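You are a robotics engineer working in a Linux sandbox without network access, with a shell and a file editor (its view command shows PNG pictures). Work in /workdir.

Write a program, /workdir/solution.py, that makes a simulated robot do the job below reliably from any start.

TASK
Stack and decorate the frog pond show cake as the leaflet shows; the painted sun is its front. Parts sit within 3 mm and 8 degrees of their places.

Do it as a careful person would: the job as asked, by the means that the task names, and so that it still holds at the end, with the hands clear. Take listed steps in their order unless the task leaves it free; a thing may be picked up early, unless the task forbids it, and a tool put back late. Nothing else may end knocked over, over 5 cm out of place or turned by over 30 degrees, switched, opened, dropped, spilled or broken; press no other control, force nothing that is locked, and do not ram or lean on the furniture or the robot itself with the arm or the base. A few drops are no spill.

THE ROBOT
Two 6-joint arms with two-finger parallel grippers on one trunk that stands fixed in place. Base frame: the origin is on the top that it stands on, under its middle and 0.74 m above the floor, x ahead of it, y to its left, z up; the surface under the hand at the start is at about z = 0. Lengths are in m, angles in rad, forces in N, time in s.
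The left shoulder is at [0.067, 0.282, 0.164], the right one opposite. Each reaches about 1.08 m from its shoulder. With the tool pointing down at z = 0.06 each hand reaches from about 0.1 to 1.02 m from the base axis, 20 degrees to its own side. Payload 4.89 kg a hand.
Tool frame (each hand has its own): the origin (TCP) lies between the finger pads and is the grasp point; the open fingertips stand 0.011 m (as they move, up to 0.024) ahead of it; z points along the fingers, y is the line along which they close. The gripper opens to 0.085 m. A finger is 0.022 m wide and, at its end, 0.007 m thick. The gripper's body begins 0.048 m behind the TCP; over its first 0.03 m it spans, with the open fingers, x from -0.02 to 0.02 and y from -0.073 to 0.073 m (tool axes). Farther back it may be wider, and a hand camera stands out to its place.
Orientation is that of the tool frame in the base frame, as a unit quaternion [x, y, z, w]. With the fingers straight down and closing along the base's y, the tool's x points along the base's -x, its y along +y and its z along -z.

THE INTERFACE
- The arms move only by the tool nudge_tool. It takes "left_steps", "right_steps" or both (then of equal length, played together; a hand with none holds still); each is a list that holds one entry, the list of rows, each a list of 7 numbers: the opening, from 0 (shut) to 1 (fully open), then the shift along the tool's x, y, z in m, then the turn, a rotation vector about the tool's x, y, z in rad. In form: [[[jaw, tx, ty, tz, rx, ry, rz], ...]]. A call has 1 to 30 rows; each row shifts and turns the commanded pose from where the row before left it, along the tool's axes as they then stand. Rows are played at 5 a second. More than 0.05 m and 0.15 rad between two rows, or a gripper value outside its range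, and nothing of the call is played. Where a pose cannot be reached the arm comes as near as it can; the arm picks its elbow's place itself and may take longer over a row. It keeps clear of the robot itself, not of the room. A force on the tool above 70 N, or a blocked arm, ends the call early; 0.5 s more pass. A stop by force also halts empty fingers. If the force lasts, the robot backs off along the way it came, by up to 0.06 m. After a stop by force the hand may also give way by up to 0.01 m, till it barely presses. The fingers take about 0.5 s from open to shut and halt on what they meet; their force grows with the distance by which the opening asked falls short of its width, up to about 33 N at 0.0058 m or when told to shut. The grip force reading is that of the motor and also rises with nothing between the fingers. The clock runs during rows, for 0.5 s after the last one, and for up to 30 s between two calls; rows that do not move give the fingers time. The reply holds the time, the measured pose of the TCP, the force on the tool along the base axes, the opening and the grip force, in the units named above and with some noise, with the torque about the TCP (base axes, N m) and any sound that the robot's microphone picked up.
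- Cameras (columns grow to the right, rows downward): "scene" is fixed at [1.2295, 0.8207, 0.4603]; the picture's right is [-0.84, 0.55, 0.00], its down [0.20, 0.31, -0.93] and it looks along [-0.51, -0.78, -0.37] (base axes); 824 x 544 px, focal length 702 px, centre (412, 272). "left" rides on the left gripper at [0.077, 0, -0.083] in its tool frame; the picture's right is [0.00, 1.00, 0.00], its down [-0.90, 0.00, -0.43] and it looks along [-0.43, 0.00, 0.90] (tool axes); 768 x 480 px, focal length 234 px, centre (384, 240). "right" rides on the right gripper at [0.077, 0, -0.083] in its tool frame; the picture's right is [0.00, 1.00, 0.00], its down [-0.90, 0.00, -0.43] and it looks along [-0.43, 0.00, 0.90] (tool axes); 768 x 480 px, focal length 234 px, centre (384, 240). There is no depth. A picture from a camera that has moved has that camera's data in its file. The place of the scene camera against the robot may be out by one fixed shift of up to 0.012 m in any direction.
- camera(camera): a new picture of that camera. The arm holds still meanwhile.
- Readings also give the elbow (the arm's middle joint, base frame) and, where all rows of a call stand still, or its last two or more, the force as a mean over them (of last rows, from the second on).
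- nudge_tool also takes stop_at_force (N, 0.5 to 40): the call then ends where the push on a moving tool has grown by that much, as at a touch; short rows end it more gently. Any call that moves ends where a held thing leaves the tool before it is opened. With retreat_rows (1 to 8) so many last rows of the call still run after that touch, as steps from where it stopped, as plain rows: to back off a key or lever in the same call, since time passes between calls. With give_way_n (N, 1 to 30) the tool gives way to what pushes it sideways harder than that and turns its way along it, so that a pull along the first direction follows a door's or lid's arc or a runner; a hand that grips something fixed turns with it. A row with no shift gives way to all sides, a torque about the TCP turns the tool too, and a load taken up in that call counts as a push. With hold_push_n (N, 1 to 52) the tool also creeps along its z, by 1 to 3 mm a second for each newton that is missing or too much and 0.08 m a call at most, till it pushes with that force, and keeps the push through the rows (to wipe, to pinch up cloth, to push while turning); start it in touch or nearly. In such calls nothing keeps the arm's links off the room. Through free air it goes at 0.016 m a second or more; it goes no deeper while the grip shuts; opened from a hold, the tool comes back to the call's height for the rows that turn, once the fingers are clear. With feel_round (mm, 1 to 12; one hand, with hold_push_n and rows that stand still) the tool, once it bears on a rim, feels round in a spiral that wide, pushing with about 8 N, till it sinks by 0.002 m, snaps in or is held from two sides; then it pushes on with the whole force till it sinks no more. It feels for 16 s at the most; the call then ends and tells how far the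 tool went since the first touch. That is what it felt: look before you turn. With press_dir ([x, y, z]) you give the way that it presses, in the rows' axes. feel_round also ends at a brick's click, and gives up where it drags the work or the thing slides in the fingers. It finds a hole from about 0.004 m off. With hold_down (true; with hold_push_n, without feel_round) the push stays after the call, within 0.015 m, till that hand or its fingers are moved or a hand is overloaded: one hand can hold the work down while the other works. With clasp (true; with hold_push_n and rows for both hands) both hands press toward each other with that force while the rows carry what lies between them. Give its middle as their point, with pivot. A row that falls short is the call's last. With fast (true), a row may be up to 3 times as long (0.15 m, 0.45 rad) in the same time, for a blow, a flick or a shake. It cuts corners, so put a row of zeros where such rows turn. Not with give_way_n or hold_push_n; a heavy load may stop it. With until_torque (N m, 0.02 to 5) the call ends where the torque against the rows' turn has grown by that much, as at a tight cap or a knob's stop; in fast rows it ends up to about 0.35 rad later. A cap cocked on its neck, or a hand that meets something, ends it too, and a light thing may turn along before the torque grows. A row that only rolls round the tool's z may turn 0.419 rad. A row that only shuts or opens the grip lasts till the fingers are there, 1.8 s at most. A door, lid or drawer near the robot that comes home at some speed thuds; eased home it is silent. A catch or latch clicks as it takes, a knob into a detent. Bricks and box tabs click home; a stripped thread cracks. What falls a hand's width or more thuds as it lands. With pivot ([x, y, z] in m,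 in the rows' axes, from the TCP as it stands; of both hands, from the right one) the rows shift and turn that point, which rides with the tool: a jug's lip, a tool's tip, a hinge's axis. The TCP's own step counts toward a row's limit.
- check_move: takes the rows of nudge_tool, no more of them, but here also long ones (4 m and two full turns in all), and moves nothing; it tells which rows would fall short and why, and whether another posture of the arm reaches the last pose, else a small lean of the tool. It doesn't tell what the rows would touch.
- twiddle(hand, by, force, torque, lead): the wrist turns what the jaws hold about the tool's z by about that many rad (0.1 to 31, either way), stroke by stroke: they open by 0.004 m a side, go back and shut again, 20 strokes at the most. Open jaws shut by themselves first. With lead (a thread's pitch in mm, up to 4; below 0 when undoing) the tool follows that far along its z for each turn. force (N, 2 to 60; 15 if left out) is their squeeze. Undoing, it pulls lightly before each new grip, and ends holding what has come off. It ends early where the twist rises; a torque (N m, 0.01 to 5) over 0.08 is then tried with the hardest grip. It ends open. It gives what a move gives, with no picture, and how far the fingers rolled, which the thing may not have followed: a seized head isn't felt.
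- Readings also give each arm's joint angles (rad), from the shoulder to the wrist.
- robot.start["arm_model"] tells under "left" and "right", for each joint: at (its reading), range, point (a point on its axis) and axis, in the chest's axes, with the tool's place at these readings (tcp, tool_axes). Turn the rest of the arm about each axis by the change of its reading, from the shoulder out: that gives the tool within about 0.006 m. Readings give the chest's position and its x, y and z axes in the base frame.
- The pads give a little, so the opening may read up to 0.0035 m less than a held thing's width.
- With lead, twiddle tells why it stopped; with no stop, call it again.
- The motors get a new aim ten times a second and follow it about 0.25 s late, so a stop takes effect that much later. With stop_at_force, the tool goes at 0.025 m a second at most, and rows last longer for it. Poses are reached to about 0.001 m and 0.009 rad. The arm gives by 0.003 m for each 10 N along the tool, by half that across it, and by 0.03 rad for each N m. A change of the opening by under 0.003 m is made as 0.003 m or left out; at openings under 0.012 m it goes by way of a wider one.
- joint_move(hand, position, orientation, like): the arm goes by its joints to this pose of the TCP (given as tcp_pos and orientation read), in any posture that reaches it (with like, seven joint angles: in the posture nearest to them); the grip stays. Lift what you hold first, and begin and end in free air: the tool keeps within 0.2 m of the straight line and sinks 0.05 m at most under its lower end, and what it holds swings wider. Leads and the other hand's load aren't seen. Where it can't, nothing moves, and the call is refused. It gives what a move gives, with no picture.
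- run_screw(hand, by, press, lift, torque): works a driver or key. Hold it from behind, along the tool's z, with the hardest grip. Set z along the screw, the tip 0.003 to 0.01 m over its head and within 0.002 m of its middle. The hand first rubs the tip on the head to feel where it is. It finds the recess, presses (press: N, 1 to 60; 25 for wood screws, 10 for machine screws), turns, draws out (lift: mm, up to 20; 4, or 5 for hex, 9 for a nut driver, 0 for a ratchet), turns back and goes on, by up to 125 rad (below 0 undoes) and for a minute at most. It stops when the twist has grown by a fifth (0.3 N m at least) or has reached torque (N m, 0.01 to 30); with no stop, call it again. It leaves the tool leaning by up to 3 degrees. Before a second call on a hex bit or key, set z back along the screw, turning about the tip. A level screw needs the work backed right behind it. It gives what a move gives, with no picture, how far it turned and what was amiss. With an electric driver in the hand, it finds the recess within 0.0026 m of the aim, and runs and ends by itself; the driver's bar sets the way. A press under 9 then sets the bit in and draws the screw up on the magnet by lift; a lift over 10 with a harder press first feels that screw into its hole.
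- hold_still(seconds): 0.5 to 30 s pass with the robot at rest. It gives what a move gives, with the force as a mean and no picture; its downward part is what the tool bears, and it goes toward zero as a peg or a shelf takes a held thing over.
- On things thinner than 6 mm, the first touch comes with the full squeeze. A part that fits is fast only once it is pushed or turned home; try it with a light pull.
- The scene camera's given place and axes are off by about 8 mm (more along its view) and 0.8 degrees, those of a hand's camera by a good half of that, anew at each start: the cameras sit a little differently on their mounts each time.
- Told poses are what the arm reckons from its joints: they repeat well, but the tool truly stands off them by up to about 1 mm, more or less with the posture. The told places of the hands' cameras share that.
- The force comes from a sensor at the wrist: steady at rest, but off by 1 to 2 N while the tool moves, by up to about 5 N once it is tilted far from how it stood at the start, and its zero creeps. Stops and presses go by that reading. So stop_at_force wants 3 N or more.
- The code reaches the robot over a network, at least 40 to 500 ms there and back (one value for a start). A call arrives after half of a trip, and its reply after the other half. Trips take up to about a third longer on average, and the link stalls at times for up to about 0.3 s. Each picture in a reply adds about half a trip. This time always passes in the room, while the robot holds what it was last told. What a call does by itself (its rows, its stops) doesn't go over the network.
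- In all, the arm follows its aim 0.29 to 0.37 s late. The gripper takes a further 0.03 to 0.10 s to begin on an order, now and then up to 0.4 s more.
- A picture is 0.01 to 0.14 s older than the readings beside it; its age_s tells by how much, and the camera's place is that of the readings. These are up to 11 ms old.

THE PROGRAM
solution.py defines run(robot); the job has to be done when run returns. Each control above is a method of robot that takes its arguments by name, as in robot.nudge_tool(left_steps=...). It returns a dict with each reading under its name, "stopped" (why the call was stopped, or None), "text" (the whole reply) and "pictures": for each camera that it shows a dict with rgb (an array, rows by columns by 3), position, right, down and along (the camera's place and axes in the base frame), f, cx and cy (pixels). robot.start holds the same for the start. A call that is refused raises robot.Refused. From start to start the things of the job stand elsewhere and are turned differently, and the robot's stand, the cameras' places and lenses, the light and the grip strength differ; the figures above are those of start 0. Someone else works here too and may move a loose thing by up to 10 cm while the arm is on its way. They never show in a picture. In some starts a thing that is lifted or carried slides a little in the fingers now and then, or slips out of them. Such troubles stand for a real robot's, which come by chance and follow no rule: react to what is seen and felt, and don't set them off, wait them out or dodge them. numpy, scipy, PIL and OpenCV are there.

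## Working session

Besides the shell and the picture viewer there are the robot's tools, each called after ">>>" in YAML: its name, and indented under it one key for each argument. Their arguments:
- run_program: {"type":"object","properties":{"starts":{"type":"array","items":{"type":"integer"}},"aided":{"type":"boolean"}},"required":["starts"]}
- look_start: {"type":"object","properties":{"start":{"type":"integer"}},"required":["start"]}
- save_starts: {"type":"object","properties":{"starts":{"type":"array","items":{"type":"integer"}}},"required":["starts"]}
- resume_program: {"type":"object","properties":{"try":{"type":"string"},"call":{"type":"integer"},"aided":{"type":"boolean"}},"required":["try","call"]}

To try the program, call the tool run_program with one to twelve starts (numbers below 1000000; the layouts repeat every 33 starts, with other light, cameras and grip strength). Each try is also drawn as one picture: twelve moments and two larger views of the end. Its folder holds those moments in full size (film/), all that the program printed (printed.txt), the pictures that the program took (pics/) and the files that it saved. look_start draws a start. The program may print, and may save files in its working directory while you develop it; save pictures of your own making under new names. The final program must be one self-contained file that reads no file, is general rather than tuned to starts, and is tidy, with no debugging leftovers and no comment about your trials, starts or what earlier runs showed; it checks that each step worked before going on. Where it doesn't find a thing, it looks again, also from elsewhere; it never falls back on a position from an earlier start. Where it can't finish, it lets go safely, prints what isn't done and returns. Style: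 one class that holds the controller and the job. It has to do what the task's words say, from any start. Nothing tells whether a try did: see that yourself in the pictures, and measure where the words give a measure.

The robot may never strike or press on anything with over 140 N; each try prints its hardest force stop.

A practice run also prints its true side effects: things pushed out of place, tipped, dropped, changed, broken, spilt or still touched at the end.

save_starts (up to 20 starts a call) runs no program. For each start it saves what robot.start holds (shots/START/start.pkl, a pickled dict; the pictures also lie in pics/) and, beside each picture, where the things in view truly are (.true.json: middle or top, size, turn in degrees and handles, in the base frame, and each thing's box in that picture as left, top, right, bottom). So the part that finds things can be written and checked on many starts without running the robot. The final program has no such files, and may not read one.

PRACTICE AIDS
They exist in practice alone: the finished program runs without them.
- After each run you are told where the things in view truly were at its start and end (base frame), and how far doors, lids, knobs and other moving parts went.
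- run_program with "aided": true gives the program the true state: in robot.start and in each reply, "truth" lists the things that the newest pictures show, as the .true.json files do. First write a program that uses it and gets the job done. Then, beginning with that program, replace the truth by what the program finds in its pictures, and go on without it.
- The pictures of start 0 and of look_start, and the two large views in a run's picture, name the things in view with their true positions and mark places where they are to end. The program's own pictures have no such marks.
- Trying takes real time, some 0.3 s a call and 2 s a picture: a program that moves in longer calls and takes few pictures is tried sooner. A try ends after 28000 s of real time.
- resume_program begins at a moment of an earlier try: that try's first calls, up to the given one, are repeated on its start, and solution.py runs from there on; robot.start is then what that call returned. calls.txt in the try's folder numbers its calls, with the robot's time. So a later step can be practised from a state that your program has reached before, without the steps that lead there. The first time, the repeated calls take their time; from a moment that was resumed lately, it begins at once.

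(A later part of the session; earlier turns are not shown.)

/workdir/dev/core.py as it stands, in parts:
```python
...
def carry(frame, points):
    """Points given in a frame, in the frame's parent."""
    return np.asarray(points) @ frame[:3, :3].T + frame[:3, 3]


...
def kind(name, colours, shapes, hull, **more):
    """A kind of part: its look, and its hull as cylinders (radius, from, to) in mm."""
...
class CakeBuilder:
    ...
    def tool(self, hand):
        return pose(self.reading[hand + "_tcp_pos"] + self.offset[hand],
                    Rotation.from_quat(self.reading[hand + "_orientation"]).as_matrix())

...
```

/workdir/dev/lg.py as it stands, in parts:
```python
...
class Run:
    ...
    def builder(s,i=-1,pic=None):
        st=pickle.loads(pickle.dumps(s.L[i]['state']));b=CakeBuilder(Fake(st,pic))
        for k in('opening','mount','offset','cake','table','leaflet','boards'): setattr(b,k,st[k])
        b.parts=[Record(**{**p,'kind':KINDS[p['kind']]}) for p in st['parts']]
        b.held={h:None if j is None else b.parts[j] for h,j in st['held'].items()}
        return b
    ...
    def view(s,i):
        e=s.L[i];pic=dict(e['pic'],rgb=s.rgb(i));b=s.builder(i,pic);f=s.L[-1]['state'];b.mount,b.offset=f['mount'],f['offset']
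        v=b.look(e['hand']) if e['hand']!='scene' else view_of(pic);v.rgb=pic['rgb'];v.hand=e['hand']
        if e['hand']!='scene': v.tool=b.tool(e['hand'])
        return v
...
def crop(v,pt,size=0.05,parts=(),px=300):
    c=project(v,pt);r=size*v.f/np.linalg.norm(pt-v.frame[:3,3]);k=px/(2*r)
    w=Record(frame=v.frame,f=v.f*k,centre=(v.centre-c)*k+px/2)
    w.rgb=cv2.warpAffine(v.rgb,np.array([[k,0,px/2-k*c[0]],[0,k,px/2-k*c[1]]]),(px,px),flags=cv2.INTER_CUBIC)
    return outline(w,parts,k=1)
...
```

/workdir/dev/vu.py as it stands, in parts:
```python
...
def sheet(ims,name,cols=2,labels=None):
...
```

```bash
cd /workdir/dev; cat src/80_job.py hooks.py m3.py lg.py mk.sh vu.py t3.py
```

```text
    # ------------------------------------------------------------ planning a grip

    def pick_cost(self, hand, part_kind, tool, bodies):
        if tool[2, 2] > -0.3:
            return np.inf
        cost = self.crowding(hand, [tool, backed(tool, 0.02), backed(tool, HOVER)],
                             self.hand_balls(part_kind.width + PICK_GAP), bodies)
        if cost < np.inf:
            cost += 0.3 * self.crowding(hand, [tool, shifted(tool, Z * LIFT)], self.hand_balls(part_kind.width), bodies)
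        return cost + 0.05 * np.linalg.norm(turn_of(self.tool(hand)[:3, :3].T @ tool[:3, :3]))

    def place_cost(self, hand, site, tool, bodies):
        if tool[2, 2] > -0.3:
            return np.inf
        return self.crowding(hand, [tool, backed(tool, HOVER), shifted(tool, Z * (site.depth + HOVER))],
                             self.hand_balls(site.kind.width + RELEASE_GAP), bodies)

    def plan(self, hand, part, sites):
        """The cheapest grip that takes a part to one of some sites; its cost is infinite if there is none."""
        bodies, seats, best = self.bodies(part), seats_of(sites), Record(cost=np.inf)
        for effort, lean, slide in GRIPS:
            if effort >= best.cost or abs(lean) > part.kind.most_lean:
                continue
            places = {}
            for spin in part.kind.spins:
                in_hand = spun(grip_on(part.kind, lean, slide), spin)
                tool = part.frame @ inverse(in_hand)
                cost = effort + self.pick_cost(hand, part.kind, tool, bodies)
                for site, seat in seats if cost < best.cost else ():
                    place = seat @ inverse(in_hand)
                    key = (place.round(3) + 0.0).tobytes()
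                    if key not in places:
                        places[key] = self.place_cost(hand, site, place, bodies)
                    if cost + places[key] < best.cost:
                        best = Record(cost=cost + places[key], tool=tool, in_hand=in_hand)
        return best

    def choose(self, sites):
        """The hand and the part to go for next, and the sites that it is to be taken to."""
        parts = sorted((part for part in self.loose() if part.kind is sites[0].kind),
                       key=lambda part: (part.frame[2, 2] > 0.9, part.frame[1, 3]))
        options = []
        for part in parts:
            for hand in sorted(HANDS, key=lambda hand: -HANDS[hand] * part.frame[1, 3]):
                options.append((self.plan(hand, part, sites).cost, hand, part))
                if options[-1][0] < 3:
                    return hand, part, sites
        cost, hand, part = min(options, key=lambda option: option[0], default=(np.inf, None, None))
        if cost == np.inf:
            raise Setback(f"no {sites[0].kind.name} can be gripped")
        return hand, part, sites

    # ------------------------------------------------------------ picking

    def pick(self, hand, part, sites):
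        """Look closely at a part, take it and lift it."""
        vantage = self.vantage(hand, carry(part.frame, part.kind.middle), yaws=(0.9, -0.9, 0), distance=0.17)
        goal, views = vantage, []
        for _ in range(5):
            if goal is not None:
                self.travel(hand, goal)
                views = views[-1:] + [self.watch(hand)]
                if all(part is not other for other in self.parts) or not self.refit(part, views):
                    self.forget(part)
                    raise Setback(f"the {part.kind.name} is not where it was")
            plan = self.plan(hand, part, sites)
            if plan.cost == np.inf:
                raise Setback(f"there is no grip on the {part.kind.name}")
            goal = backed(plan.tool, HOVER)
            if len(views) > 1 and len(line(self.tool(hand), goal, 0.008, 0.3)) == 1:
                break
            if self.opening[hand] < part.kind.width + PICK_GAP:
                self.set_opening(hand, part.kind.width + PICK_GAP)
        else:
            raise Setback(f"the {part.kind.name} does not show clearly")
        self.opening[hand] = part.kind.width + PICK_GAP
        self.move(hand, [goal], still=3)
        self.move(hand, line(goal, plan.tool, 0.012))
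        self.settle(hand, plan.tool)
        self.set_opening(hand, part.kind.squeeze)
        self.held[hand], part.in_hand = part, plan.in_hand
        self.move(hand, line(self.tool(hand), shifted(self.tool(hand), Z * LIFT), 0.012), still=0)
        if not self.holds(hand):
            raise Setback(f"the {part.kind.name} was missed")

    def holds(self, hand):
        return self.gap(hand) > max(self.opening[hand] + MM, 0.004)

    def check_grip(self, hand, view):
        """Fit the held part's place in the hand to a view; returns how far its tip has moved."""
        part, tool = self.held[hand], self.tool(hand)
        before, (x, y, z) = tool @ part.in_hand, tool[:3, :3].T
        windows = self.windows(part, [view], before)
        ways = freedom([(x, 0.001), (y, 0.001), (z, 0.0005)], [(y, 0.02), (x, 0.01)])
        frame = fit_part(windows, part.kind, before, ways, pivot=carry(before, Z * part.kind.grip_at)) if windows else before
        part.score = likeness(windows, part.kind, frame)[0]
        part.in_hand = inverse(tool) @ frame
        return np.linalg.norm((frame - before)[:3, 3])

    # ------------------------------------------------------------ placing

    def best_seat(self, hand, sites):
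        """The site and the frame in it that suit the present grip best."""
        part, bodies, here = self.held[hand], self.bodies(), self.tool(hand)

        def cost(option):
            tool = option[1] @ inverse(part.in_hand)
            return (self.place_cost(hand, option[0], tool, bodies) + np.linalg.norm((tool - here)[:2, 3])
                    + 0.1 * np.linalg.norm(turn_of(here[:3, :3].T @ tool[:3, :3])))

        best = min(seats_of(sites), key=cost)
        if cost(best) == np.inf:
            raise Setback(f"the {part.kind.name} can not be placed with this grip")
        return best

    def aim(self, site, view):
        """Correct the frame of a site's base by the holes that a view shows; False if it shows none."""
        plane, found = fit_holes([view], site.base.frame @ site.plane, site.pattern, leeway=(0.004, 0.004, 0.0002, 0.003))
        frame = plane @ inverse(site.plane)
        if site.base is self.cake:
            self.move_cake(frame)
        site.base.frame = frame
        return bool(found) or not site.pattern

    def put(self, hand, sites):
        """Take the held part to one of some sites, seat it and let go; returns that site."""
        part = self.held[hand]
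        for _ in range(5):
            site, seat = self.best_seat(hand, sites)
            seat = inverse(site.base.frame) @ seat
            over = shifted(site.base.frame @ seat, Z * (site.depth + HOVER)) @ inverse(part.in_hand)
            self.travel(hand, over)
            view = self.look(hand)
            slid = self.check_grip(hand, view)
            if self.cake_strayed(view) or not self.aim(site, view):
                self.find_cake_again(hand, view)
            elif slid < 0.003:
                break
        else:
            raise Setback(f"the place for the {part.kind.name} does not show")
        self.insert(hand, site.base.frame @ seat @ inverse(part.in_hand), site.depth)
        part.frame = site.base.frame @ seat
        self.release(hand)
        return site

    def insert(self, hand, home, depth):
        """Lower the held part into its place, feeling round for the hole if it does not go in."""
        for shift in PECKS:
            goal = shifted(home, shift)
            self.settle(hand, shifted(goal, Z * (depth + 0.002)))
            free = self.force(hand)
            self.play(hand, line(self.tool(hand), shifted(goal, Z * (depth - 0.0025)), 0.002), still=3)
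            if (self.force(hand) - free)[2] < 2.5:
                self.play(hand, line(self.tool(hand), shifted(goal, -Z * MM), 0.002), still=3, stop_at_force=6)
                if self.tool(hand)[2, 3] < goal[2, 3] + 0.003:
                    return
            self.move(hand, [shifted(self.tool(hand), Z * (goal[2, 3] + depth + 0.002 - self.tool(hand)[2, 3]))])
        raise Setback("the hole was not found")

    def release(self, hand):
        self.set_opening(hand, min(self.gap(hand) + RELEASE_GAP, OPEN))
        self.held[hand] = None
        self.move(hand, line(self.tool(hand), backed(self.tool(hand), HOVER), 0.015))

    # ------------------------------------------------------------ the job

    def fill(self, sites):
        """Put a part of the right kind into each of some sites; returns the last part."""
        while sites:
            if sites[0].kind in self.missing():
                self.search([])
            hand, part, _ = self.choose(sites)
            self.pick(hand, part, sites)
            site = self.put(hand, sites)
            part.placed = True
            self.watch(hand)
            sites = [other for other in sites if other is not site]
        return part

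    def build(self):
        for part_kind, holes in ((PILLAR, PILLAR_HOLES), (PAD, PAD_HOLES), (LILY, LILY_HOLES), (BULRUSH, BULRUSH_HOLES)):
            self.fill([site_for(part_kind, self.cake, 0, hole, CAKE_HOLES) for hole in holes])
        quarters = np.arange(4) * np.pi / 2
        middle = self.fill([site_for(MIDDLE_TIER, self.cake, PILLAR.height - PILLAR.peg, spins=quarters)])
        small = self.fill([site_for(SMALL_TIER, middle, MIDDLE_TIER.height, pattern=CANDLE_HOLES, plane=MIDDLE_TOP)])
        small.frame = pose(small.frame[:3, 3], self.cake.frame[:3, :3])
        self.fill([site_for(FROG, small, SMALL_TOP, pattern=[(0, 0, 0.0062)], spins=[0])])
        self.fill([site_for(CANDLE, middle, MIDDLE_TOP, hole, CANDLE_HOLES) for hole in CANDLE_HOLES])


# ---- practice hooks
import pickle, time, traceback
np.set_printoptions(precision=4, suppress=True, linewidth=200)
KINDS = {k.name: k for k, _ in STOCK}
LOG = []
def note(*a):
    with open('notes.txt', 'a') as f: print(*a, file=f)
def snapshot(b):
    ps = [{**vars(p), 'kind': p.kind.name} for p in b.parts]
    for p in ps:
        p.pop('site', None)
    return pickle.loads(pickle.dumps(dict(parts=ps, held={h: next((i for i, p in enumerate(b.parts) if p is b.held[h]), None) for h in HANDS},
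        reading={k: v for k, v in b.reading.items() if k not in ('pictures', 'text', 'arm_model')},
        **{k: getattr(b, k) for k in ('opening', 'mount', 'offset', 'cake', 'table', 'leaflet', 'boards')})))
class Spy:
    def __init__(s, r): s.r = r; s.n = 0; s.start = r.start; s.Refused = r.Refused
    def __getattr__(s, k):
        def f(**kw):
            o = getattr(s.r, k)(**kw); s.n += 1
            if k == 'camera':
                P = dict(o['pictures'][kw['camera']]); P.pop('rgb')
                LOG.append(dict(n=s.n, hand=kw['camera'], pic=P, by=[f.name for f in traceback.extract_stack()[-5:-1]], state=snapshot(s.b)))
            elif o.get('stopped'): note('  call', s.n, 'STOP', o['stopped'])
            return o
        return f
def run(robot):
    spy = Spy(robot); b = spy.b = CakeBuilder(spy)
    t = time.process_time()
    try:
        main(b)
    except Exception:
        note(traceback.format_exc()); print(traceback.format_exc()[-300:])
    finally:
        LOG.append(dict(n=spy.n, hand=None, state=snapshot(b))); pickle.dump(LOG, open('log.pkl', 'wb'))
        note('cpu', round(time.process_time() - t), 'sim', b.reading['time'], 'calls', spy.n, 'pics', len(LOG))
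def traced(name, after):
    f = getattr(CakeBuilder, name)
    def g(self, *a, **k):
        pre = dict(cake=self.cake and self.cake.frame.copy(), ih={h: p and p.in_hand.copy() for h, p in self.held.items()}, n=self.robot.n)
        if name == 'aim': pre['base'] = a[0].base.frame.copy()
        o = f(self, *a, **k); after(self, o, pre, *a); return o
    setattr(CakeBuilder, name, g)
mm = lambda v: (np.asarray(v) * 1e3).round(1)
dg = lambda f: round(np.degrees(angle_between(Z, f[:3, 2])), 1)
traced('pick', lambda b, o, pre, h, p, s: note(f'PICK {pre["n"]}-{b.robot.n} pic{len(LOG)-1}', h, p.kind.name, mm(p.frame[:3, 3]), dg(p.frame), 'sc', round(p.score, 2), 'lean', round(180 - dg(p.in_hand)), 'gap', mm(b.gap(h)), 'Fz', round(b.force(h)[2], 1)))
traced('check_grip', lambda b, o, pre, h, v: note(f'  grip pic{len(LOG)-1}', mm((b.held[h].in_hand - pre['ih'][h])[:3, 3]), np.degrees(turn_of(b.held[h].in_hand[:3, :3] @ pre['ih'][h][:3, :3].T)).round(1), 'sc', round(b.held[h].score, 2)))
traced('aim', lambda b, o, pre, s, v: note('  aim', o, mm((s.base.frame - pre['base'])[:3, 3])))
traced('insert', lambda b, o, pre, h, home, d: note('  in', mm((b.tool(h) - home)[:3, 3]), 'F', b.force(h).round(1), 'calls', b.robot.n - pre['n']))
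traced('find_cake_again', lambda b, o, pre, h, v: note('CAKE', b.robot.n, mm((b.cake.frame - pre['cake'])[:3, 3])))
traced('forget', lambda b, o, pre, p: note('FORGET', b.robot.n, f'pic{len(LOG)-1}', p.kind.name, mm(p.frame[:3, 3]), round(p.score, 2)))
COUNT = {}
def insert(b, hand, home, depth):
    k = b.held[hand].kind; COUNT[k.name] = COUNT.get(k.name, 0) + 1; c = COUNT[k.name]
    goal = shifted(home, X * (0.001 if c == 2 else 0)); b.settle(hand, shifted(goal, Z * (depth + 0.003))); b.play(hand, [], still=3); z = b.force(hand)
    D = round(depth * 1e3); prev = -3; out = []
    for d in [-1, 1, 3, 5, 8] + list(range(11, D - 3, 4)) + [D - 2, D, D + 2, D + 4, D + 6]:
        if d <= prev: continue
        if c == 3 and d > D - 6: break
        st = b.play(hand, [shifted(b.tool(hand), -Z * (d - prev) * MM)], still=3); prev = d
        F = b.force(hand) - z; out.append(f'{d}:{(goal - b.tool(hand))[2, 3] * 1e3 + D:.1f}/{F[2]:.1f}/{np.hypot(*F[:2]):.1f}')
        if F[2] > 5.5 and d > D - 3 or F[2] > 14: break
    note('   ', *out)
CakeBuilder.insert = insert
def main(b):
    b.survey(); b.build()
from core import *
import core,pickle,glob,json,os,sys,time
from PIL import Image
from vu import sheet
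np.set_printoptions(precision=4,suppress=True,linewidth=200)
KINDS={k.name:k for k,_ in STOCK}
class Fake:
    def __init__(s,st,pic): s.start=st['reading'];s.pic=pic
    def camera(s,camera): return {'pictures':{camera:s.pic}}
class Run:
    def __init__(s,name):
        s.dir=sorted(glob.glob(f'/workdir/runs/{name}'))[-1];s.L=pickle.load(open(s.dir+'/log.pkl','rb'))
        s.files=sorted((f for f in glob.glob(s.dir+'/pics/*.png') if not os.path.basename(f).startswith('000_')),key=lambda f:int(os.path.basename(f).split('_')[0]))
    def builder(s,i=-1,pic=None):
        st=pickle.loads(pickle.dumps(s.L[i]['state']));b=CakeBuilder(Fake(st,pic))
        for k in('opening','mount','offset','cake','table','leaflet','boards'): setattr(b,k,st[k])
        b.parts=[Record(**{**p,'kind':KINDS[p['kind']]}) for p in st['parts']]
        b.held={h:None if j is None else b.parts[j] for h,j in st['held'].items()}
        return b
    def rgb(s,i): return np.array(Image.open(s.files[i]).convert('RGB'))
    def view(s,i):
        e=s.L[i];pic=dict(e['pic'],rgb=s.rgb(i));b=s.builder(i,pic);f=s.L[-1]['state'];b.mount,b.offset=f['mount'],f['offset']
        v=b.look(e['hand']) if e['hand']!='scene' else view_of(pic);v.rgb=pic['rgb'];v.hand=e['hand']
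        if e['hand']!='scene': v.tool=b.tool(e['hand'])
        return v
def outline(v,parts=(),bodies=(),k=2):
    im=cv2.resize(v.rgb,None,fx=k,fy=k,interpolation=cv2.INTER_CUBIC)
    def poly(P,c):
        if ((P-v.frame[:3,3])@v.frame[:3,2]).min()<0.02: return
        px=(project(v,P)+.5)*k-.5;cv2.polylines(im,[cv2.convexHull((np.clip(px,-3000,3000)*8).astype(np.int32))],True,c,1,cv2.LINE_AA,3)
    for p in parts:
        for sh in p.kind.shapes: poly(carry(p.frame,sh[0]),(0,0,255))
    for b in bodies:
        h=b.half;poly(carry(b.frame,np.vstack([ring(h[0],-h[1]),ring(h[0],h[1])]) if len(h)==2 else h*(2*np.indices((2,2,2)).reshape(3,-1).T-1)),(255,0,0))
    return im
def crop(v,pt,size=0.05,parts=(),px=300):
    c=project(v,pt);r=size*v.f/np.linalg.norm(pt-v.frame[:3,3]);k=px/(2*r)
    w=Record(frame=v.frame,f=v.f*k,centre=(v.centre-c)*k+px/2)
    w.rgb=cv2.warpAffine(v.rgb,np.array([[k,0,px/2-k*c[0]],[0,k,px/2-k*c[1]]]),(px,px),flags=cv2.INTER_CUBIC)
    return outline(w,parts,k=1)
def deg(f): return round(np.degrees(angle_between(Z,f[:3,2])),1)
def tri(obs):
    A=np.zeros((3,3));b=np.zeros(3)
    for v,px in obs:
        d=sight(v,np.array(px,float));M=np.eye(3)-np.outer(d,d);A+=M;b+=M@v.frame[:3,3]
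    return np.linalg.solve(A,b)
def panel(v,p,bodies,floor=-1,px=192):
    m=carry(p.frame,p.kind.middle);w=window_on(v,m,p.kind.radius+8*MM,p.kind.colours,bodies)
    warp=lens(v)@v.frame[:3,:3].T@w.frame[:3,:3]@np.linalg.inv(lens(w))
    rgb=cv2.warpPerspective(v.rgb,warp,(192,192),flags=cv2.INTER_CUBIC|cv2.WARP_INVERSE_MAP);rgb=(255*(rgb/255.)**0.7).astype(np.uint8)
    def c(a): a=np.dstack([a,np.zeros((WINDOW,WINDOW,3))])[...,:3];return cv2.resize((a*200).astype(np.uint8)+(50*(1-w.counts.min(2)))[...,None].astype(np.uint8),(192,192),interpolation=cv2.INTER_LINEAR)
    return cv2.resize(np.vstack([rgb,c(w.seen),c(drawn(w,p.kind,p.frame,floor))]),(px,3*px))
cd /workdir/dev; cat src/*.py > core.py; cat core.py hooks.py $1 > ../solution.py; python -c "import py_compile;py_compile.compile('../solution.py',doraise=True)"
import pickle,numpy as np,cv2
from PIL import Image,ImageDraw
def sheet(ims,name,cols=2,labels=None):
    h=max(i.shape[0] for i in ims);w=max(i.shape[1] for i in ims)
    rows=(len(ims)+cols-1)//cols
    W=np.zeros((rows*h,cols*w,3),np.uint8)
    for k,i in enumerate(ims):
        i=np.ascontiguousarray(i if i.ndim==3 else np.dstack([i]*3)).copy()
        if labels: cv2.putText(i,str(labels[k]),(3,14),0,0.5,(255,0,0),1,cv2.LINE_AA)
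        W[k//cols*h:k//cols*h+i.shape[0],k%cols*w:k%cols*w+i.shape[1]]=i
    Image.fromarray(W).save('/workdir/v/'+name+'.png')
def zoom(im,x0,y0,x1,y1,k):
    return cv2.resize(im[y0:y1,x0:x1],None,fx=k,fy=k,interpolation=cv2.INTER_CUBIC)
from scipy.spatial.transform import Rotation as Rot
def ray(P,u,v): return P['along']+P['right']*(u-P['cx'])/P['f']+P['down']*(v-P['cy'])/P['f']
def proj(P,X):
    d=X-P['position']; z=d@P['along']; return np.stack([P['cx']+P['f']*(d@P['right'])/z,P['cy']+P['f']*(d@P['down'])/z],-1)
def tri(obs):
    A=np.zeros((3,3));b=np.zeros(3)
    for P,u,v in obs:
        d=ray(P,u,v);d/=np.linalg.norm(d);M=np.eye(3)-np.outer(d,d);A+=M;b+=M@P['position']
    return np.linalg.solve(A,b)
def fix(P,x):
    R=np.stack([P['right'],P['down'],P['along']],1);U,_,V=np.linalg.svd(R);R=U@V
    R2=R@Rot.from_rotvec(x[3:6]).as_matrix();Q=dict(P)
    Q.update(position=P['position']+R@x[:3],right=R2[:,0],down=R2[:,1],along=R2[:,2])
    if len(x)>6: Q['f']=P['f']*(1+x[6])
    return Q
def warp(P,c,ex,ey,w,h,res):
    gx=np.arange(-w,w+1e-9,res);gy=np.arange(-h,h+1e-9,res)
    X=c+gx[None,:,None]*ex+gy[:,None,None]*ey
    uv=proj(P,X).astype(np.float32)-0.5
    return cv2.remap(P['rgb'],uv[...,0],uv[...,1],cv2.INTER_CUBIC),X
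def grid(P,c,ex,ey,w,h,res,step=0.005,gain=1,off=(0,0)):
    im,X=warp(P,c+off[0]*ex+off[1]*ey,ex,ey,w,h,res)
    im=(255*(im/255.)**(1/gain)).astype(np.uint8);o=im.copy()
    for k in range(-60,61):
        x=int(round((k*step+w-off[0])/res));y=int(round((k*step+h-off[1])/res))
        cv2.line(o,(x,0),(x,9999),(0,0,255),1);cv2.line(o,(0,y),(9999,y),(0,0,255),1)
    im=(0.75*im+0.25*o).astype(np.uint8)
    for k in range(-60,61,2):
        x=int(round((k*step+w-off[0])/res));y=int(round((k*step+h-off[1])/res))
        cv2.putText(im,'%g'%round(k*step*1e3,1),(x-6,im.shape[0]-3),0,0.35,(0,0,255),1,cv2.LINE_AA);cv2.putText(im,'%g'%round(-k*step*1e3,1),(0,y+3),0,0.35,(0,0,255),1,cv2.LINE_AA)
    return im
def side(P,c,w,h,res,**k):
    d=np.array(c)-P['position'];d[2]=0;d/=np.linalg.norm(d)
    return grid(P,np.array(c),np.array([d[1],-d[0],0]),np.array([0,0,-1.]),w,h,res,**k)
from lg import *
def resurvey(name,verbose=True):
    r=Run(name);b=r.builder();s=int(r.dir.split('start')[-1])
    idx=[i for i,e in enumerate(r.L[:-1]) if e['hand']!='scene' and ('survey' in e['by'] or 'calibrate' in e['by'] or 'search' in e['by'])]
    V=[r.view(i) for i in idx]
    for h in HANDS:
        vs=[v for v in V if v.hand==h]
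        for v in vs: v.told=shifted(v.told,-b.offset[h]);v.frame=v.told
        fits=[cake_in(v,heading(b.cake.frame))[1] for v in vs];found=[i for f in fits if len(f)>=6 for i in f]
        m,f,miss=fit_mount(found,b.cake.frame)
        off=Z*(CAKE_TOP-f[2,3]) if h=='left' else b.cake.frame[:3,3]-f[:3,3];b.cake.frame=shifted(f,off)
        if verbose: print(h,[len(f) for f in fits],m[:3,3],np.degrees(turn_of(m[:3,:3])).round(2),round(miss,2),off,np.degrees(heading(f)).round(2))
        for v in vs: v.told=shifted(v.told,off);v.frame=v.told@m
    b.boards=[Record(frame=find_board(V,p),half=p.half,holes=p.holes) for p in BOARDS]
    b.parts=[];t=time.time();b.discover(V)
    return r,b,V,s
def compare(b,s,all=True):
    truth=json.load(open(f'../shots/{s%33}/pics/000_scene.true.json'))['things']
    for p in b.parts:
        P=carry(p.frame,p.kind.points);m=(P.min(0)+P.max(0))/2 if deg(p.frame)>20 else carry(p.frame,p.kind.middle);tt=min(truth,key=lambda q:np.linalg.norm(q['centre']-m));d=(m-tt['centre'])*1e3
        ok=np.linalg.norm(d)<30
        if all or p.score<0.6 or deg(p.frame)>8 or ok and (np.linalg.norm(d)>4 or p.kind.name[-3:]!=tt['name'][-3:]):
            print(' ',p.kind.name,m.round(3),deg(p.frame),round(p.score,2),*((tt['name'][-6:],d.round(1),tt['tilt']) if ok else ()))
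    print(s,'missing',[k.name for k in b.missing()])
if __name__=='__main__':
    for n in sys.argv[1:]:
        r,b,V,s=resurvey(n);compare(b,s)
```

```bash
cd /workdir; ls runs; ls runs/009_start0; cat runs/009_start0/notes.txt; tail -5 runs/009_start0/calls.txt; ls -la --time-style=full-iso runs/009_start0 runs/009_start0/pics | head -40; ls -la --time-style=full-iso solution.py
```

```text
003_start0
004_start0
005_start1
005_start10
005_start11
005_start13
005_start16
005_start28
005_start3
005_start31
006_start0
006_start1
006_start3
007_start0
008_start0
009_start0
calls.txt
film
film.png
log.pkl
notes.txt
pics
printed.txt
solution.py
PICK 33-44 pic16 right pillar [ 813.5 -270.3   -0. ] 0.0 sc 0.85 lean 0 gap 20.4 Fz -0.3
  grip pic17 [0.2 0.8 0.1] [-0.1  0.   0. ] sc 0.89
  aim True [ 0.2  0.2 -0.1]
    -1:-0.7/-0.2/0.1 1:1.1/-0.2/0.2 3:2.6/1.0/0.6 5:5.3/0.5/1.0 8:8.4/-0.1/0.6 11:11.4/-0.2/0.3 16:16.6/0.4/1.5 18:17.6/0.9/1.3 20:17.6/4.2/0.8 22:17.7/7.7/1.0
PICK 63-75 pic20 right pillar [ 906.3 -188.1   -0. ] 0.0 sc 0.8 lean 15 gap 19.2 Fz 0.5
  grip pic21 [ 0.9  0.5 -0. ] [-0.1  0.4 -0. ] sc 0.91
  aim True [ 0.2 -0.5  0. ]
    -1:-0.5/0.3/0.0 1:1.2/0.4/0.4 3:2.1/2.7/1.7 5:5.0/0.5/1.4 8:7.6/0.8/2.4 11:10.7/1.2/3.5 16:15.8/1.0/1.9 18:17.2/2.5/0.9 20:17.2/6.2/0.5
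PICK 93-105 pic24 right pillar [ 601.9 -120.     0. ] 0.0 sc 0.95 lean 0 gap 20.4 Fz -0.4
  grip pic25 [0.3 0.6 0.1] [-0. -0.  0.] sc 0.94
  aim True [-0.2  0.3  0. ]
    -1:-0.7/0.1/0.2 1:1.4/0.2/0.3 3:3.1/0.4/0.3 5:5.3/0.3/0.3 8:8.3/0.0/0.3 11:11.3/-0.1/0.2
PICK 120-132 pic28 right pillar [ 923.2 -111.3   -0.1] 0.0 sc 0.77 lean 15 gap 19.7 Fz 0.2
  grip pic29 [ 1.5  1.4 -0.1] [-0.2  0.7  0. ] sc 0.87
  aim True [ 0.1 -0.1 -0. ]
    -1:-1.0/0.5/0.3 1:1.1/0.1/0.6 3:2.7/0.3/0.8 5:5.0/0.4/0.8 8:7.8/0.3/0.6 11:11.0/0.5/0.7 16:11.7/7.2/0.4
PICK 148-160 pic32 left lily pad [935.2 180.7   0.5] 0.0 sc 0.96 lean 15 gap 30.0 Fz -0.6
  grip pic33 [ 0.2 -0.1  0. ] [ 0.   0.1 -0. ] sc 0.98
  aim True [-0.1 -0.1  0.4]
    -1:-0.9/0.1/0.3 1:0.9/-0.1/0.6 3:3.0/0.6/2.3 5:5.0/0.9/1.3 8:8.2/0.9/0.5 11:11.1/0.8/0.5 14:14.2/0.7/0.6 16:15.9/0.2/1.6 18:17.0/2.4/0.7 20:17.0/6.7/0.4
PICK 179-191 pic36 left lily pad [928.9 272.6  -0.1] 0.0 sc 0.98 lean 0 gap 30.5 Fz -0.6
  grip pic37 [-0.7  0.2 -0.1] [-0.  -0.1 -0. ] sc 0.99
  aim True [-0.1  0.2 -0.1]
    -1:-1.2/0.2/0.6 1:1.1/-0.2/1.0 3:2.8/1.2/1.0 5:5.0/-0.4/0.7 8:8.2/-0.2/0.5 11:11.0/-0.5/0.6 14:14.3/-0.4/0.2 16:16.3/0.5/3.3 18:17.9/0.9/0.7 20:18.0/4.0/0.9 22:18.1/8.0/2.1
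PICK 211-223 pic40 left lily pad [645.3 478.    0.1] 0.0 sc 0.97 lean 0 gap 30.0 Fz -0.4
  grip pic41 [-0.7  0.2 -0.2] [ 0.  -0.2 -0. ] sc 0.97
  aim True [ 0.1 -0.  -0. ]
    -1:-1.0/0.1/0.3 1:1.0/0.4/0.8 3:2.3/1.8/1.5 5:4.4/1.0/1.6 8:7.7/1.8/2.5
PICK 237-250 pic44 right water lily [925.2 -50.5   0.2] 0.0 sc 0.71 lean 30 gap 28.1 Fz 0.6
  grip pic45 [-0.9  0.3 -0.2] [ 0.1  0.1 -0. ] sc 0.54
  aim True [-0.1 -0.2 -0. ]
    -1:-2.0/0.0/0.1 1:-0.7/1.8/0.2 3:-0.6/6.2/0.5 5:-0.6/9.6/1.1 8:-0.5/14.6/2.1
PICK 264-277 pic48 left water lily [919.6 351.3  -0.1] 0.0 sc 0.77 lean 0 gap 28.1 Fz -0.1
  grip pic49 [-1.4  0.7 -0.1] [ 0.  -0.2 -0. ] sc 0.73
  aim True [-0.1  0.2 -0. ]
    -1:-0.4/-0.3/0.5 1:1.6/-0.1/0.8 3:3.9/-0.2/1.2 5:5.5/-0.5/1.2 8:8.8/0.1/1.0 11:12.0/0.4/0.4 14:14.6/-0.1/1.0 16:16.7/0.6/0.6 18:18.2/1.9/0.8 20:18.3/5.1/1.3 22:18.3/9.0/2.6
PICK 297-309 pic52 left water lily [550.  349.8   0. ] 0.0 sc 0.76 lean 0 gap 27.6 Fz -0.4
  grip pic53 [-0.9  0.6  0. ] [ 0.1 -0.  -0. ] sc 0.63
  aim True [ 0.1 -0.1 -0. ]
    -1:-1.2/-0.0/0.1 1:1.2/0.2/0.8 3:2.4/1.6/1.7 5:3.1/3.6/3.5 8:7.6/1.6/3.7
PICK 323-334 pic56 left bulrush [661.4 252.9   9. ] 0.0 sc 0.75 lean 0 gap 12.5 Fz 0.0
  grip pic57 [ 0.2 -0.   0.2] [ 0.  -0.3 -0. ] sc 0.54
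  aim True [-0.1 -0.3  0. ]
    -1:-0.8/0.4/0.5 1:1.0/0.4/0.5 3:3.2/0.0/0.2 5:5.2/0.5/0.5 8:8.1/0.2/1.2 11:10.9/0.1/0.4 14:14.0/-0.0/0.4 16:16.3/0.1/0.1 18:16.4/3.7/0.9 20:16.4/7.3/1.7
PICK 353-365 pic60 left bulrush [661.5 315.    9. ] 0.0 sc 0.72 lean 0 gap 12.5 Fz 0.3
  grip pic61 [-0.4  0.4  0. ] [-0.1 -0.3 -0. ] sc 0.44
  aim True [-0.   0.4 -0. ]
    -1:-1.1/-0.2/0.8 1:0.5/1.2/2.0 3:2.7/0.6/2.7 5:4.8/0.9/2.1 8:7.6/0.9/3.3 11:10.9/1.0/2.2 14:14.0/0.6/1.0 16:16.2/0.3/1.1 18:16.3/3.8/1.8 20:16.3/7.4/3.1
PICK 384-396 pic64 left bulrush [661.6 377.3   9. ] 0.0 sc 0.7 lean 0 gap 12.5 Fz 0.0
  grip pic65 [0.3 0.6 0.1] [-0.1 -0.4 -0. ] sc 0.54
  aim True [ 0.4 -0.5  0. ]
    -1:-1.1/0.4/1.0 1:0.9/0.2/1.1 3:3.2/0.3/1.1 5:5.2/-0.1/0.7 8:8.3/-0.5/0.3
PICK 410-422 pic68 right middle tier [ 646.9 -321.7   -3.5] 0.0 sc 0.91 lean 0 gap 12.0 Fz -1.7
  grip pic69 [ 0.5 -0.1  0.2] [ 0.1  0.6 -0. ] sc 0.87
  aim True [0. 0. 0.]
    -1:-1.0/-0.1/0.1 1:1.1/-0.2/0.1 3:3.3/-0.1/0.1 5:4.7/0.1/0.4 8:7.4/1.2/0.4 10:8.2/4.6/0.8 12:8.2/7.5/1.5
PICK 437-449 pic72 right small tier [ 832.8 -337.8    0.6] 0.0 sc 0.91 lean 15 gap 53.5 Fz -1.1
  grip pic73 [ 0.4 -0.  -0.1] [-0.   0.3 -0. ] sc 0.96
  aim True [-0.6  0.7 -0.1]
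    -1:-1.5/0.2/0.3 1:0.3/1.3/0.6 3:2.5/0.6/0.5 5:4.6/0.6/0.4 8:7.6/0.3/0.4 11:9.9/0.5/0.3 15:14.1/0.6/0.4 19:18.5/0.3/0.4 23:22.9/0.6/0.5 26:25.3/0.5/0.3 28:27.5/0.7/0.2 30:27.6/4.2/0.1 32:27.6/7.8/0.2
PICK 471-484 pic76 left frog [606.9 273.7   0.2] 0.0 sc 0.87 lean 0 gap 35.3 Fz 0.2
  grip pic77 [-0.3 -1.2 -0.4] [-0.5  0.3 -0. ] sc 0.88
  aim True [ 1.   0.5 -0. ]
    -1:-1.7/-0.5/0.7 1:0.6/-0.6/0.6 3:2.6/-0.8/0.2 5:4.8/-0.2/0.6 8:8.0/-0.4/0.6 10:9.9/-0.5/0.4 12:11.9/-0.5/0.8 14:12.0/2.8/0.4 16:12.1/4.6/0.6 18:12.1/8.0/0.9
PICK 503-515 pic80 right candle [ 842.1 -213.3   24.3] 0.0 sc 0.87 lean 0 gap 10.1 Fz -0.1
  grip pic81 [ 1.1 -0.2  0.3] [-0.  -0.2  0. ] sc 0.27
  aim True [ 1.4 -0.3  0. ]
    -1:-1.8/0.6/0.4 1:0.1/1.2/0.5 3:1.7/1.8/0.7 5:2.5/2.2/0.4 8:5.5/3.2/0.2 11:8.0/3.9/0.2 14:13.7/-0.1/0.5 16:13.7/2.1/1.0 18:13.8/5.2/0.7 20:15.6/6.4/0.9
PICK 534-546 pic84 right candle [ 790.2 -206.8   13.3] 2.1 sc 0.91 lean 0 gap 10.1 Fz -0.6
  grip pic85 [ 1.6 -0.   0.4] [ 0.  -0.3 -0. ] sc 0.03
  aim True [-0.4 -0.9 -0. ]
    -1:-1.0/-0.2/0.2 1:-0.2/2.4/0.6 3:-0.2/5.6/1.0 5:-0.1/9.2/1.5 8:-0.0/14.5/2.3
PICK 560-572 pic88 left candle [ 794.2 -151.7   13.6] 2.2 sc 0.82 lean 45 gap 10.1 Fz 0.1
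Traceback (most recent call last):
  File "solution.py", line 1560, in run
    main(b)
    ~~~~^^^
  File "solution.py", line 1595, in main
    b.survey(); b.build()
                ~~~~~~~^^
  File "solution.py", line 1528, in build
    self.fill([site_for(CANDLE, middle, MIDDLE_TOP, hole, CANDLE_HOLES) for hole in CANDLE_HOLES])
    ~~~~~~~~~^^^^^^^^^^^^^^^^^^^^^^^^^^^^^^^^^^^^^^^^^^^^^^^^^^^^^^^^^^^^^^^^^^^^^^^^^^^^^^^^^^^^^
  File "solution.py", line 1514, in fill
    site = self.put(hand, sites)
  File "solution.py", line 1472, in put
    self.travel(hand, over)
    ~~~~~~~~~~~^^^^^^^^^^^^
  File "solution.py", line 1100, in travel
    self.follow(hand, goal)
    ~~~~~~~~~~~^^^^^^^^^^^^
  File "solution.py", line 1105, in follow
    raise Setback(f"the {hand} hand has no clear way")
<run_path>.Setback: the left hand has no clear way

cpu 139 sim 1175.8 calls 572 pics 90
568 1168.9 s nudge_tool
569 1170.4 s nudge_tool
570 1172.0 s nudge_tool
571 1174.0 s nudge_tool
572 1175.8 s nudge_tool
runs/009_start0:
total 2312
drwxr-xr-x  4 agent agent    4096 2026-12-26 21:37:04.473494797 +0000 .
drwxr-xr-x 18 agent agent    4096 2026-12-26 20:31:21.401350680 +0000 ..
-rw-r--r--  1 agent agent   12728 1970-01-01 00:00:00.000000000 +0000 calls.txt
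drwxr-xr-x  2 agent agent    4096 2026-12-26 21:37:04.417494795 +0000 film
-rw-r--r--  1 agent agent 1474731 1970-01-01 00:00:00.000000000 +0000 film.png
-rw-r--r--  1 agent agent  756558 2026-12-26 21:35:00.697490273 +0000 log.pkl
-rw-r--r--  1 agent agent    6422 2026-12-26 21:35:00.701490273 +0000 notes.txt
drwxr-xr-x  2 agent agent   12288 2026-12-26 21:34:24.737133978 +0000 pics
-rw-r--r--  1 agent agent     301 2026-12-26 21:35:00.673490272 +0000 printed.txt
-rw-r--r--  1 agent agent   77815 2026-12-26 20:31:21.409485102 +0000 solution.py

runs/009_start0/pics:
total 45452
drwxr-xr-x 2 agent agent  12288 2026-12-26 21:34:24.737133978 +0000 .
drwxr-xr-x 4 agent agent   4096 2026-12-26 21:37:04.473494797 +0000 ..
-rw-r--r-- 1 agent agent    197 1970-01-01 00:00:00.000000000 +0000 000_left.json
-rw-r--r-- 1 agent agent 464238 1970-01-01 00:00:00.000000000 +0000 000_left.png
-rw-r--r-- 1 agent agent    194 1970-01-01 00:00:00.000000000 +0000 000_right.json
-rw-r--r-- 1 agent agent 510971 1970-01-01 00:00:00.000000000 +0000 000_right.png
-rw-r--r-- 1 agent agent    195 1970-01-01 00:00:00.000000000 +0000 000_scene.json
-rw-r--r-- 1 agent agent 582931 1970-01-01 00:00:00.000000000 +0000 000_scene.png
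-rw-r--r-- 1 agent agent    195 1970-01-01 00:00:00.000000000 +0000 003_scene.json
-rw-r--r-- 1 agent agent 577987 1970-01-01 00:00:00.000000000 +0000 003_scene.png
-rw-r--r-- 1 agent agent    193 1970-01-01 00:00:00.000000000 +0000 006_left.json
-rw-r--r-- 1 agent agent 469432 1970-01-01 00:00:00.000000000 +0000 006_left.png
-rw-r--r-- 1 agent agent    197 1970-01-01 00:00:00.000000000 +0000 009_left.json
-rw-r--r-- 1 agent agent 462160 1970-01-01 00:00:00.000000000 +0000 009_left.png
-rw-r--r-- 1 agent agent    199 1970-01-01 00:00:00.000000000 +0000 012_left.json
-rw-r--r-- 1 agent agent 485302 1970-01-01 00:00:00.000000000 +0000 012_left.png
-rw-r--r-- 1 agent agent    202 1970-01-01 00:00:00.000000000 +0000 015_left.json
-rw-r--r-- 1 agent agent 487001 1970-01-01 00:00:00.000000000 +0000 015_left.png
-rw-r--r-- 1 agent agent    197 1970-01-01 00:00:00.000000000 +0000 018_left.json
-rw-r--r-- 1 agent agent 467009 1970-01-01 00:00:00.000000000 +0000 018_left.png
-rw-r--r-- 1 agent agent    197 1970-01-01 00:00:00.000000000 +0000 020_left.json
-rw-r--r-- 1 agent agent 423682 1970-01-01 00:00:00.000000000 +0000 020_left.png
-rw-r--r-- 1 agent agent    199 1970-01-01 00:00:00.000000000 +0000 023_left.json
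-rw-r--r-- 1 agent agent 457701 1970-01-01 00:00:00.000000000 +0000 023_left.png
-rw-r--r-- 1 agent agent    195 1970-01-01 00:00:00.000000000 +0000 027_right.json
-rw-r--r-- 1 agent agent 77815 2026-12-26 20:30:54.514742045 +0000 solution.py
```

```bash
cd /workdir/runs; for d in *; do echo $d $(stat -c %y $d/solution.py | cut -c12-19) $(stat -c %y $d/printed.txt | cut -c12-19) $(stat -c %y $d/film | cut -c12-19) "|" $(tail -1 $d/calls.txt) "|" $(ls $d/pics/*.png | wc -l) pics; done; cat 009_start0/printed.txt; ls 009_start0/film; nproc; free -g
```

```text
003_start0 19:24:26 19:24:49 19:25:08 | 12 15.5 s camera | 8 pics
004_start0 19:27:46 19:30:25 19:30:44 | 78 126.6 s camera | 37 pics
005_start1 19:39:30 19:40:54 19:41:52 | 42 62.5 s nudge_tool | 21 pics
005_start10 19:40:09 19:40:34 19:42:17 | 42 56.5 s nudge_tool | 21 pics
005_start11 19:40:08 19:41:30 19:42:21 | 42 64.7 s nudge_tool | 21 pics
005_start13 19:39:29 19:40:00 19:41:56 | 42 68.3 s nudge_tool | 21 pics
005_start16 19:39:31 19:39:31 19:41:37 | 42 60.4 s nudge_tool | 21 pics
005_start28 19:40:03 19:41:18 19:42:10 | 42 60.7 s nudge_tool | 21 pics
005_start3 19:39:30 19:40:49 19:41:32 | 42 54.2 s nudge_tool | 21 pics
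005_start31 19:40:07 19:40:07 19:42:01 | 42 60.2 s nudge_tool | 21 pics
006_start0 20:02:22 20:08:25 20:08:42 | 59 248.6 s camera | 30 pics
006_start1 20:02:22 20:04:32 20:04:43 | 42 91.1 s camera | 22 pics
006_start3 20:02:22 20:03:06 20:03:32 | 17 29.5 s nudge_tool | 10 pics
007_start0 20:11:57 20:16:05 20:16:19 | 57 170.3 s camera | 29 pics
008_start0 20:20:56 20:26:53 20:27:07 | 111 236.5 s camera | 36 pics
009_start0 20:31:21 21:35:00 21:37:04 | 572 1175.8 s nudge_tool | 92 pics
self.travel(hand, over)
    ~~~~~~~~~~~^^^^^^^^^^^^
  File "solution.py", line 1100, in travel
    self.follow(hand, goal)
    ~~~~~~~~~~~^^^^^^^^^^^^
  File "solution.py", line 1105, in follow
    raise Setback(f"the {hand} hand has no clear way")
<run_path>.Setback: the left hand has no clear way

00_0s.png
01_36s.png
02_92s.png
03_129s.png
04_186s.png
05_261s.png
06_418s.png
07_590s.png
08_768s.png
09_903s.png
10_1058s.png
11_1176s.png
2
               total        used        free      shared  buff/cache   available
Mem:               3           0           3           0           0           3
Swap:              0           0           0
```

View /workdir/runs/009_start0/film.png

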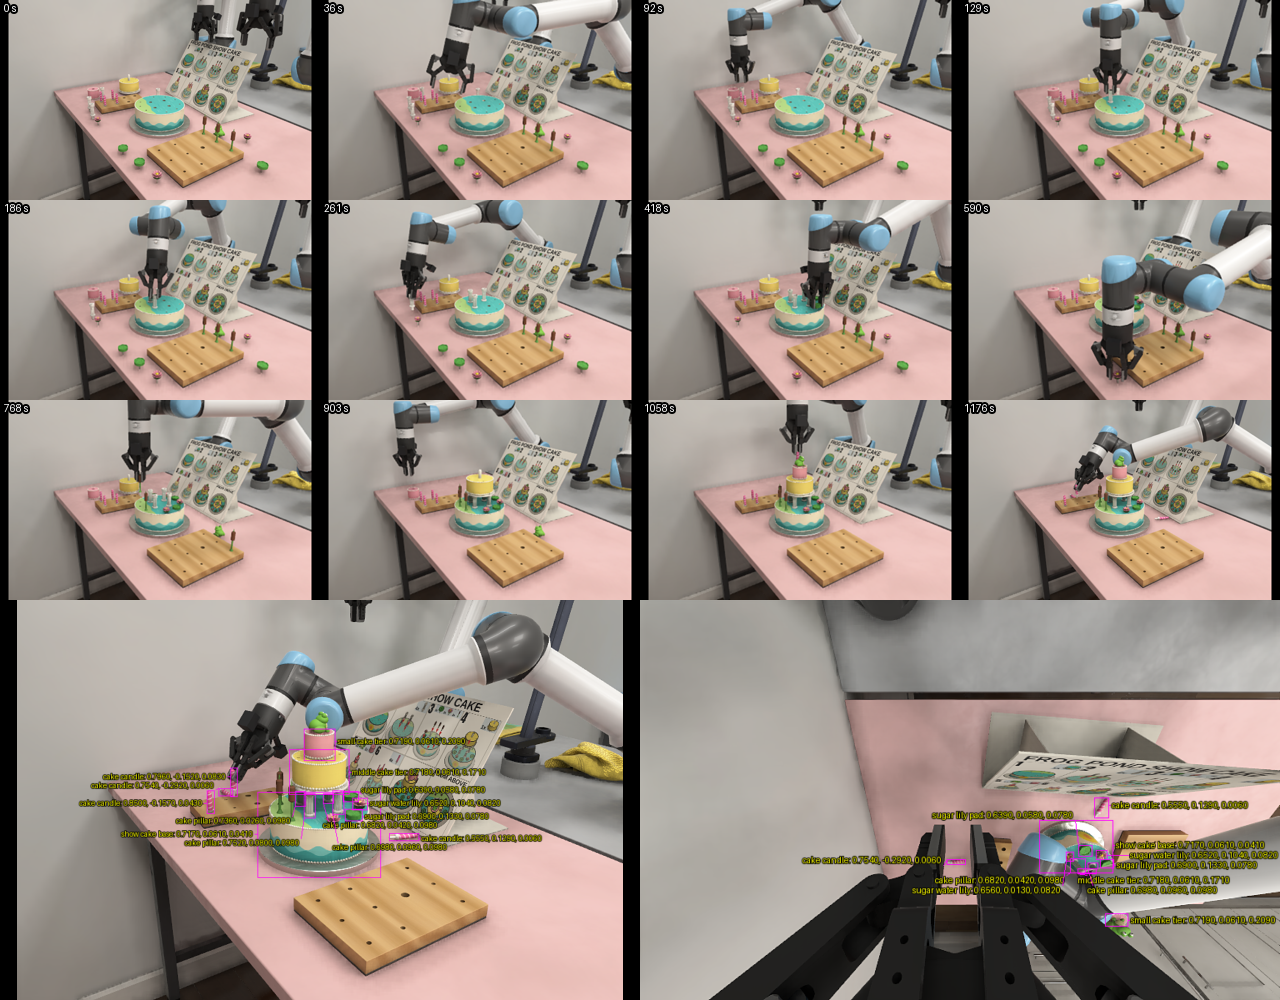

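```bash
cd /workdir/dev; python - <<'E'
import json
t=json.load(open('../shots/0/pics/000_scene.true.json'))
for q in t['things']: print(q['name'],q['centre'],q['size'],q.get('tilt'),q.get('turn'),[k for k in q if k not in('name','centre','size','tilt','turn')])
E
sed -n 200,235p ../runs/009_start0/calls.txt | tr '\n' ';' | sed 's/nudge_tool/n/g'
cat > t4.py <<'E'
from lg import *
r=Run('009_start0')
ims=[];lab=[]
for i in (44,45,46,48,49,50,56,57,58,76,77,78,80,81,82,84,85,86):
    b=r.builder(i+1);v=r.view(i);b0=r.builder(i)
    h=r.L[i]['hand']
    if b0.held[h]:
        j=r.L[i]['state']['held'][h];p=b.parts[j];p.frame=v.tool@b0.held[h].in_hand
    elif b.held[h]: p=b.held[h]
    else: p=b.parts[j]
    ims.append(crop(v,carry(p.frame,p.kind.middle),p.kind.radius+0.012,[p],260));lab.append(i)
sheet(ims,'a',6,lab)
E
python t4.py
```

```text
show cake base [0.717, 0.062, 0.041] [0.24, 0.24, 0.082] 0 None ['yaw', 'foot_top_z', 'box']
middle cake tier [0.647, -0.322, 0.047] [0.112, 0.112, 0.093] 0 None ['yaw', 'foot_top_z', 'box']
small cake tier [0.834, -0.338, 0.023] [0.053, 0.053, 0.046] 0 None ['yaw', 'foot_top_z', 'box']
cake candle [0.845, -0.21, 0.043] [0.014, 0.014, 0.062] 0 None ['yaw', 'foot_top_z', 'box']
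cake candle [0.85, -0.157, 0.043] [0.014, 0.014, 0.062] 0 None ['yaw', 'foot_top_z', 'box']
cake candle [0.791, -0.206, 0.043] [0.014, 0.014, 0.062] 0 None ['yaw', 'foot_top_z', 'box']
cake candle [0.796, -0.152, 0.043] [0.014, 0.014, 0.062] 0 None ['yaw', 'foot_top_z', 'box']
cake pillar [0.814, -0.272, 0.034] [0.021, 0.021, 0.068] 0 None ['yaw', 'foot_top_z', 'box']
cake pillar [0.602, -0.121, 0.034] [0.021, 0.021, 0.068] 0 None ['yaw', 'foot_top_z', 'box']
cake pillar [0.906, -0.189, 0.034] [0.021, 0.021, 0.068] 0 None ['yaw', 'foot_top_z', 'box']
cake pillar [0.923, -0.112, 0.034] [0.021, 0.021, 0.068] 0 None ['yaw', 'foot_top_z', 'box']
sugar lily pad [0.928, 0.272, 0.014] [0.031, 0.031, 0.028] 0 None ['yaw', 'foot_top_z', 'box']
sugar lily pad [0.645, 0.477, 0.014] [0.031, 0.031, 0.028] 0 None ['yaw', 'foot_top_z', 'box']
sugar lily pad [0.935, 0.181, 0.014] [0.031, 0.031, 0.028] 0 None ['yaw', 'foot_top_z', 'box']
sugar water lily [0.925, -0.051, 0.018] [0.028, 0.028, 0.035] 0 None ['yaw', 'foot_top_z', 'box']
sugar water lily [0.55, 0.349, 0.018] [0.028, 0.028, 0.035] 0 None ['yaw', 'foot_top_z', 'box']
200 413.0 s n;201 414.9 s n;202 416.6 s n;203 418.4 s n;204 420.2 s n;205 421.9 s n;206 423.7 s n;207 425.6 s n;208 427.4 s n;209 429.7 s n;210 431.7 s n;211 432.1 s camera;212 440.1 s n;213 440.4 s camera;214 447.1 s n;215 448.9 s n;216 449.3 s camera;217 455.4 s n;218 457.6 s n;219 459.1 s n;220 460.7 s n;221 462.4 s n;222 464.3 s n;223 466.1 s n;224 471.2 s n;225 471.4 s camera;226 473.5 s n;227 475.0 s n;228 476.6 s n;229 478.2 s n;230 480.0 s n;231 481.8 s n;232 483.5 s n;233 485.3 s n;234 487.1 s n;235 489.1 s n;
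```

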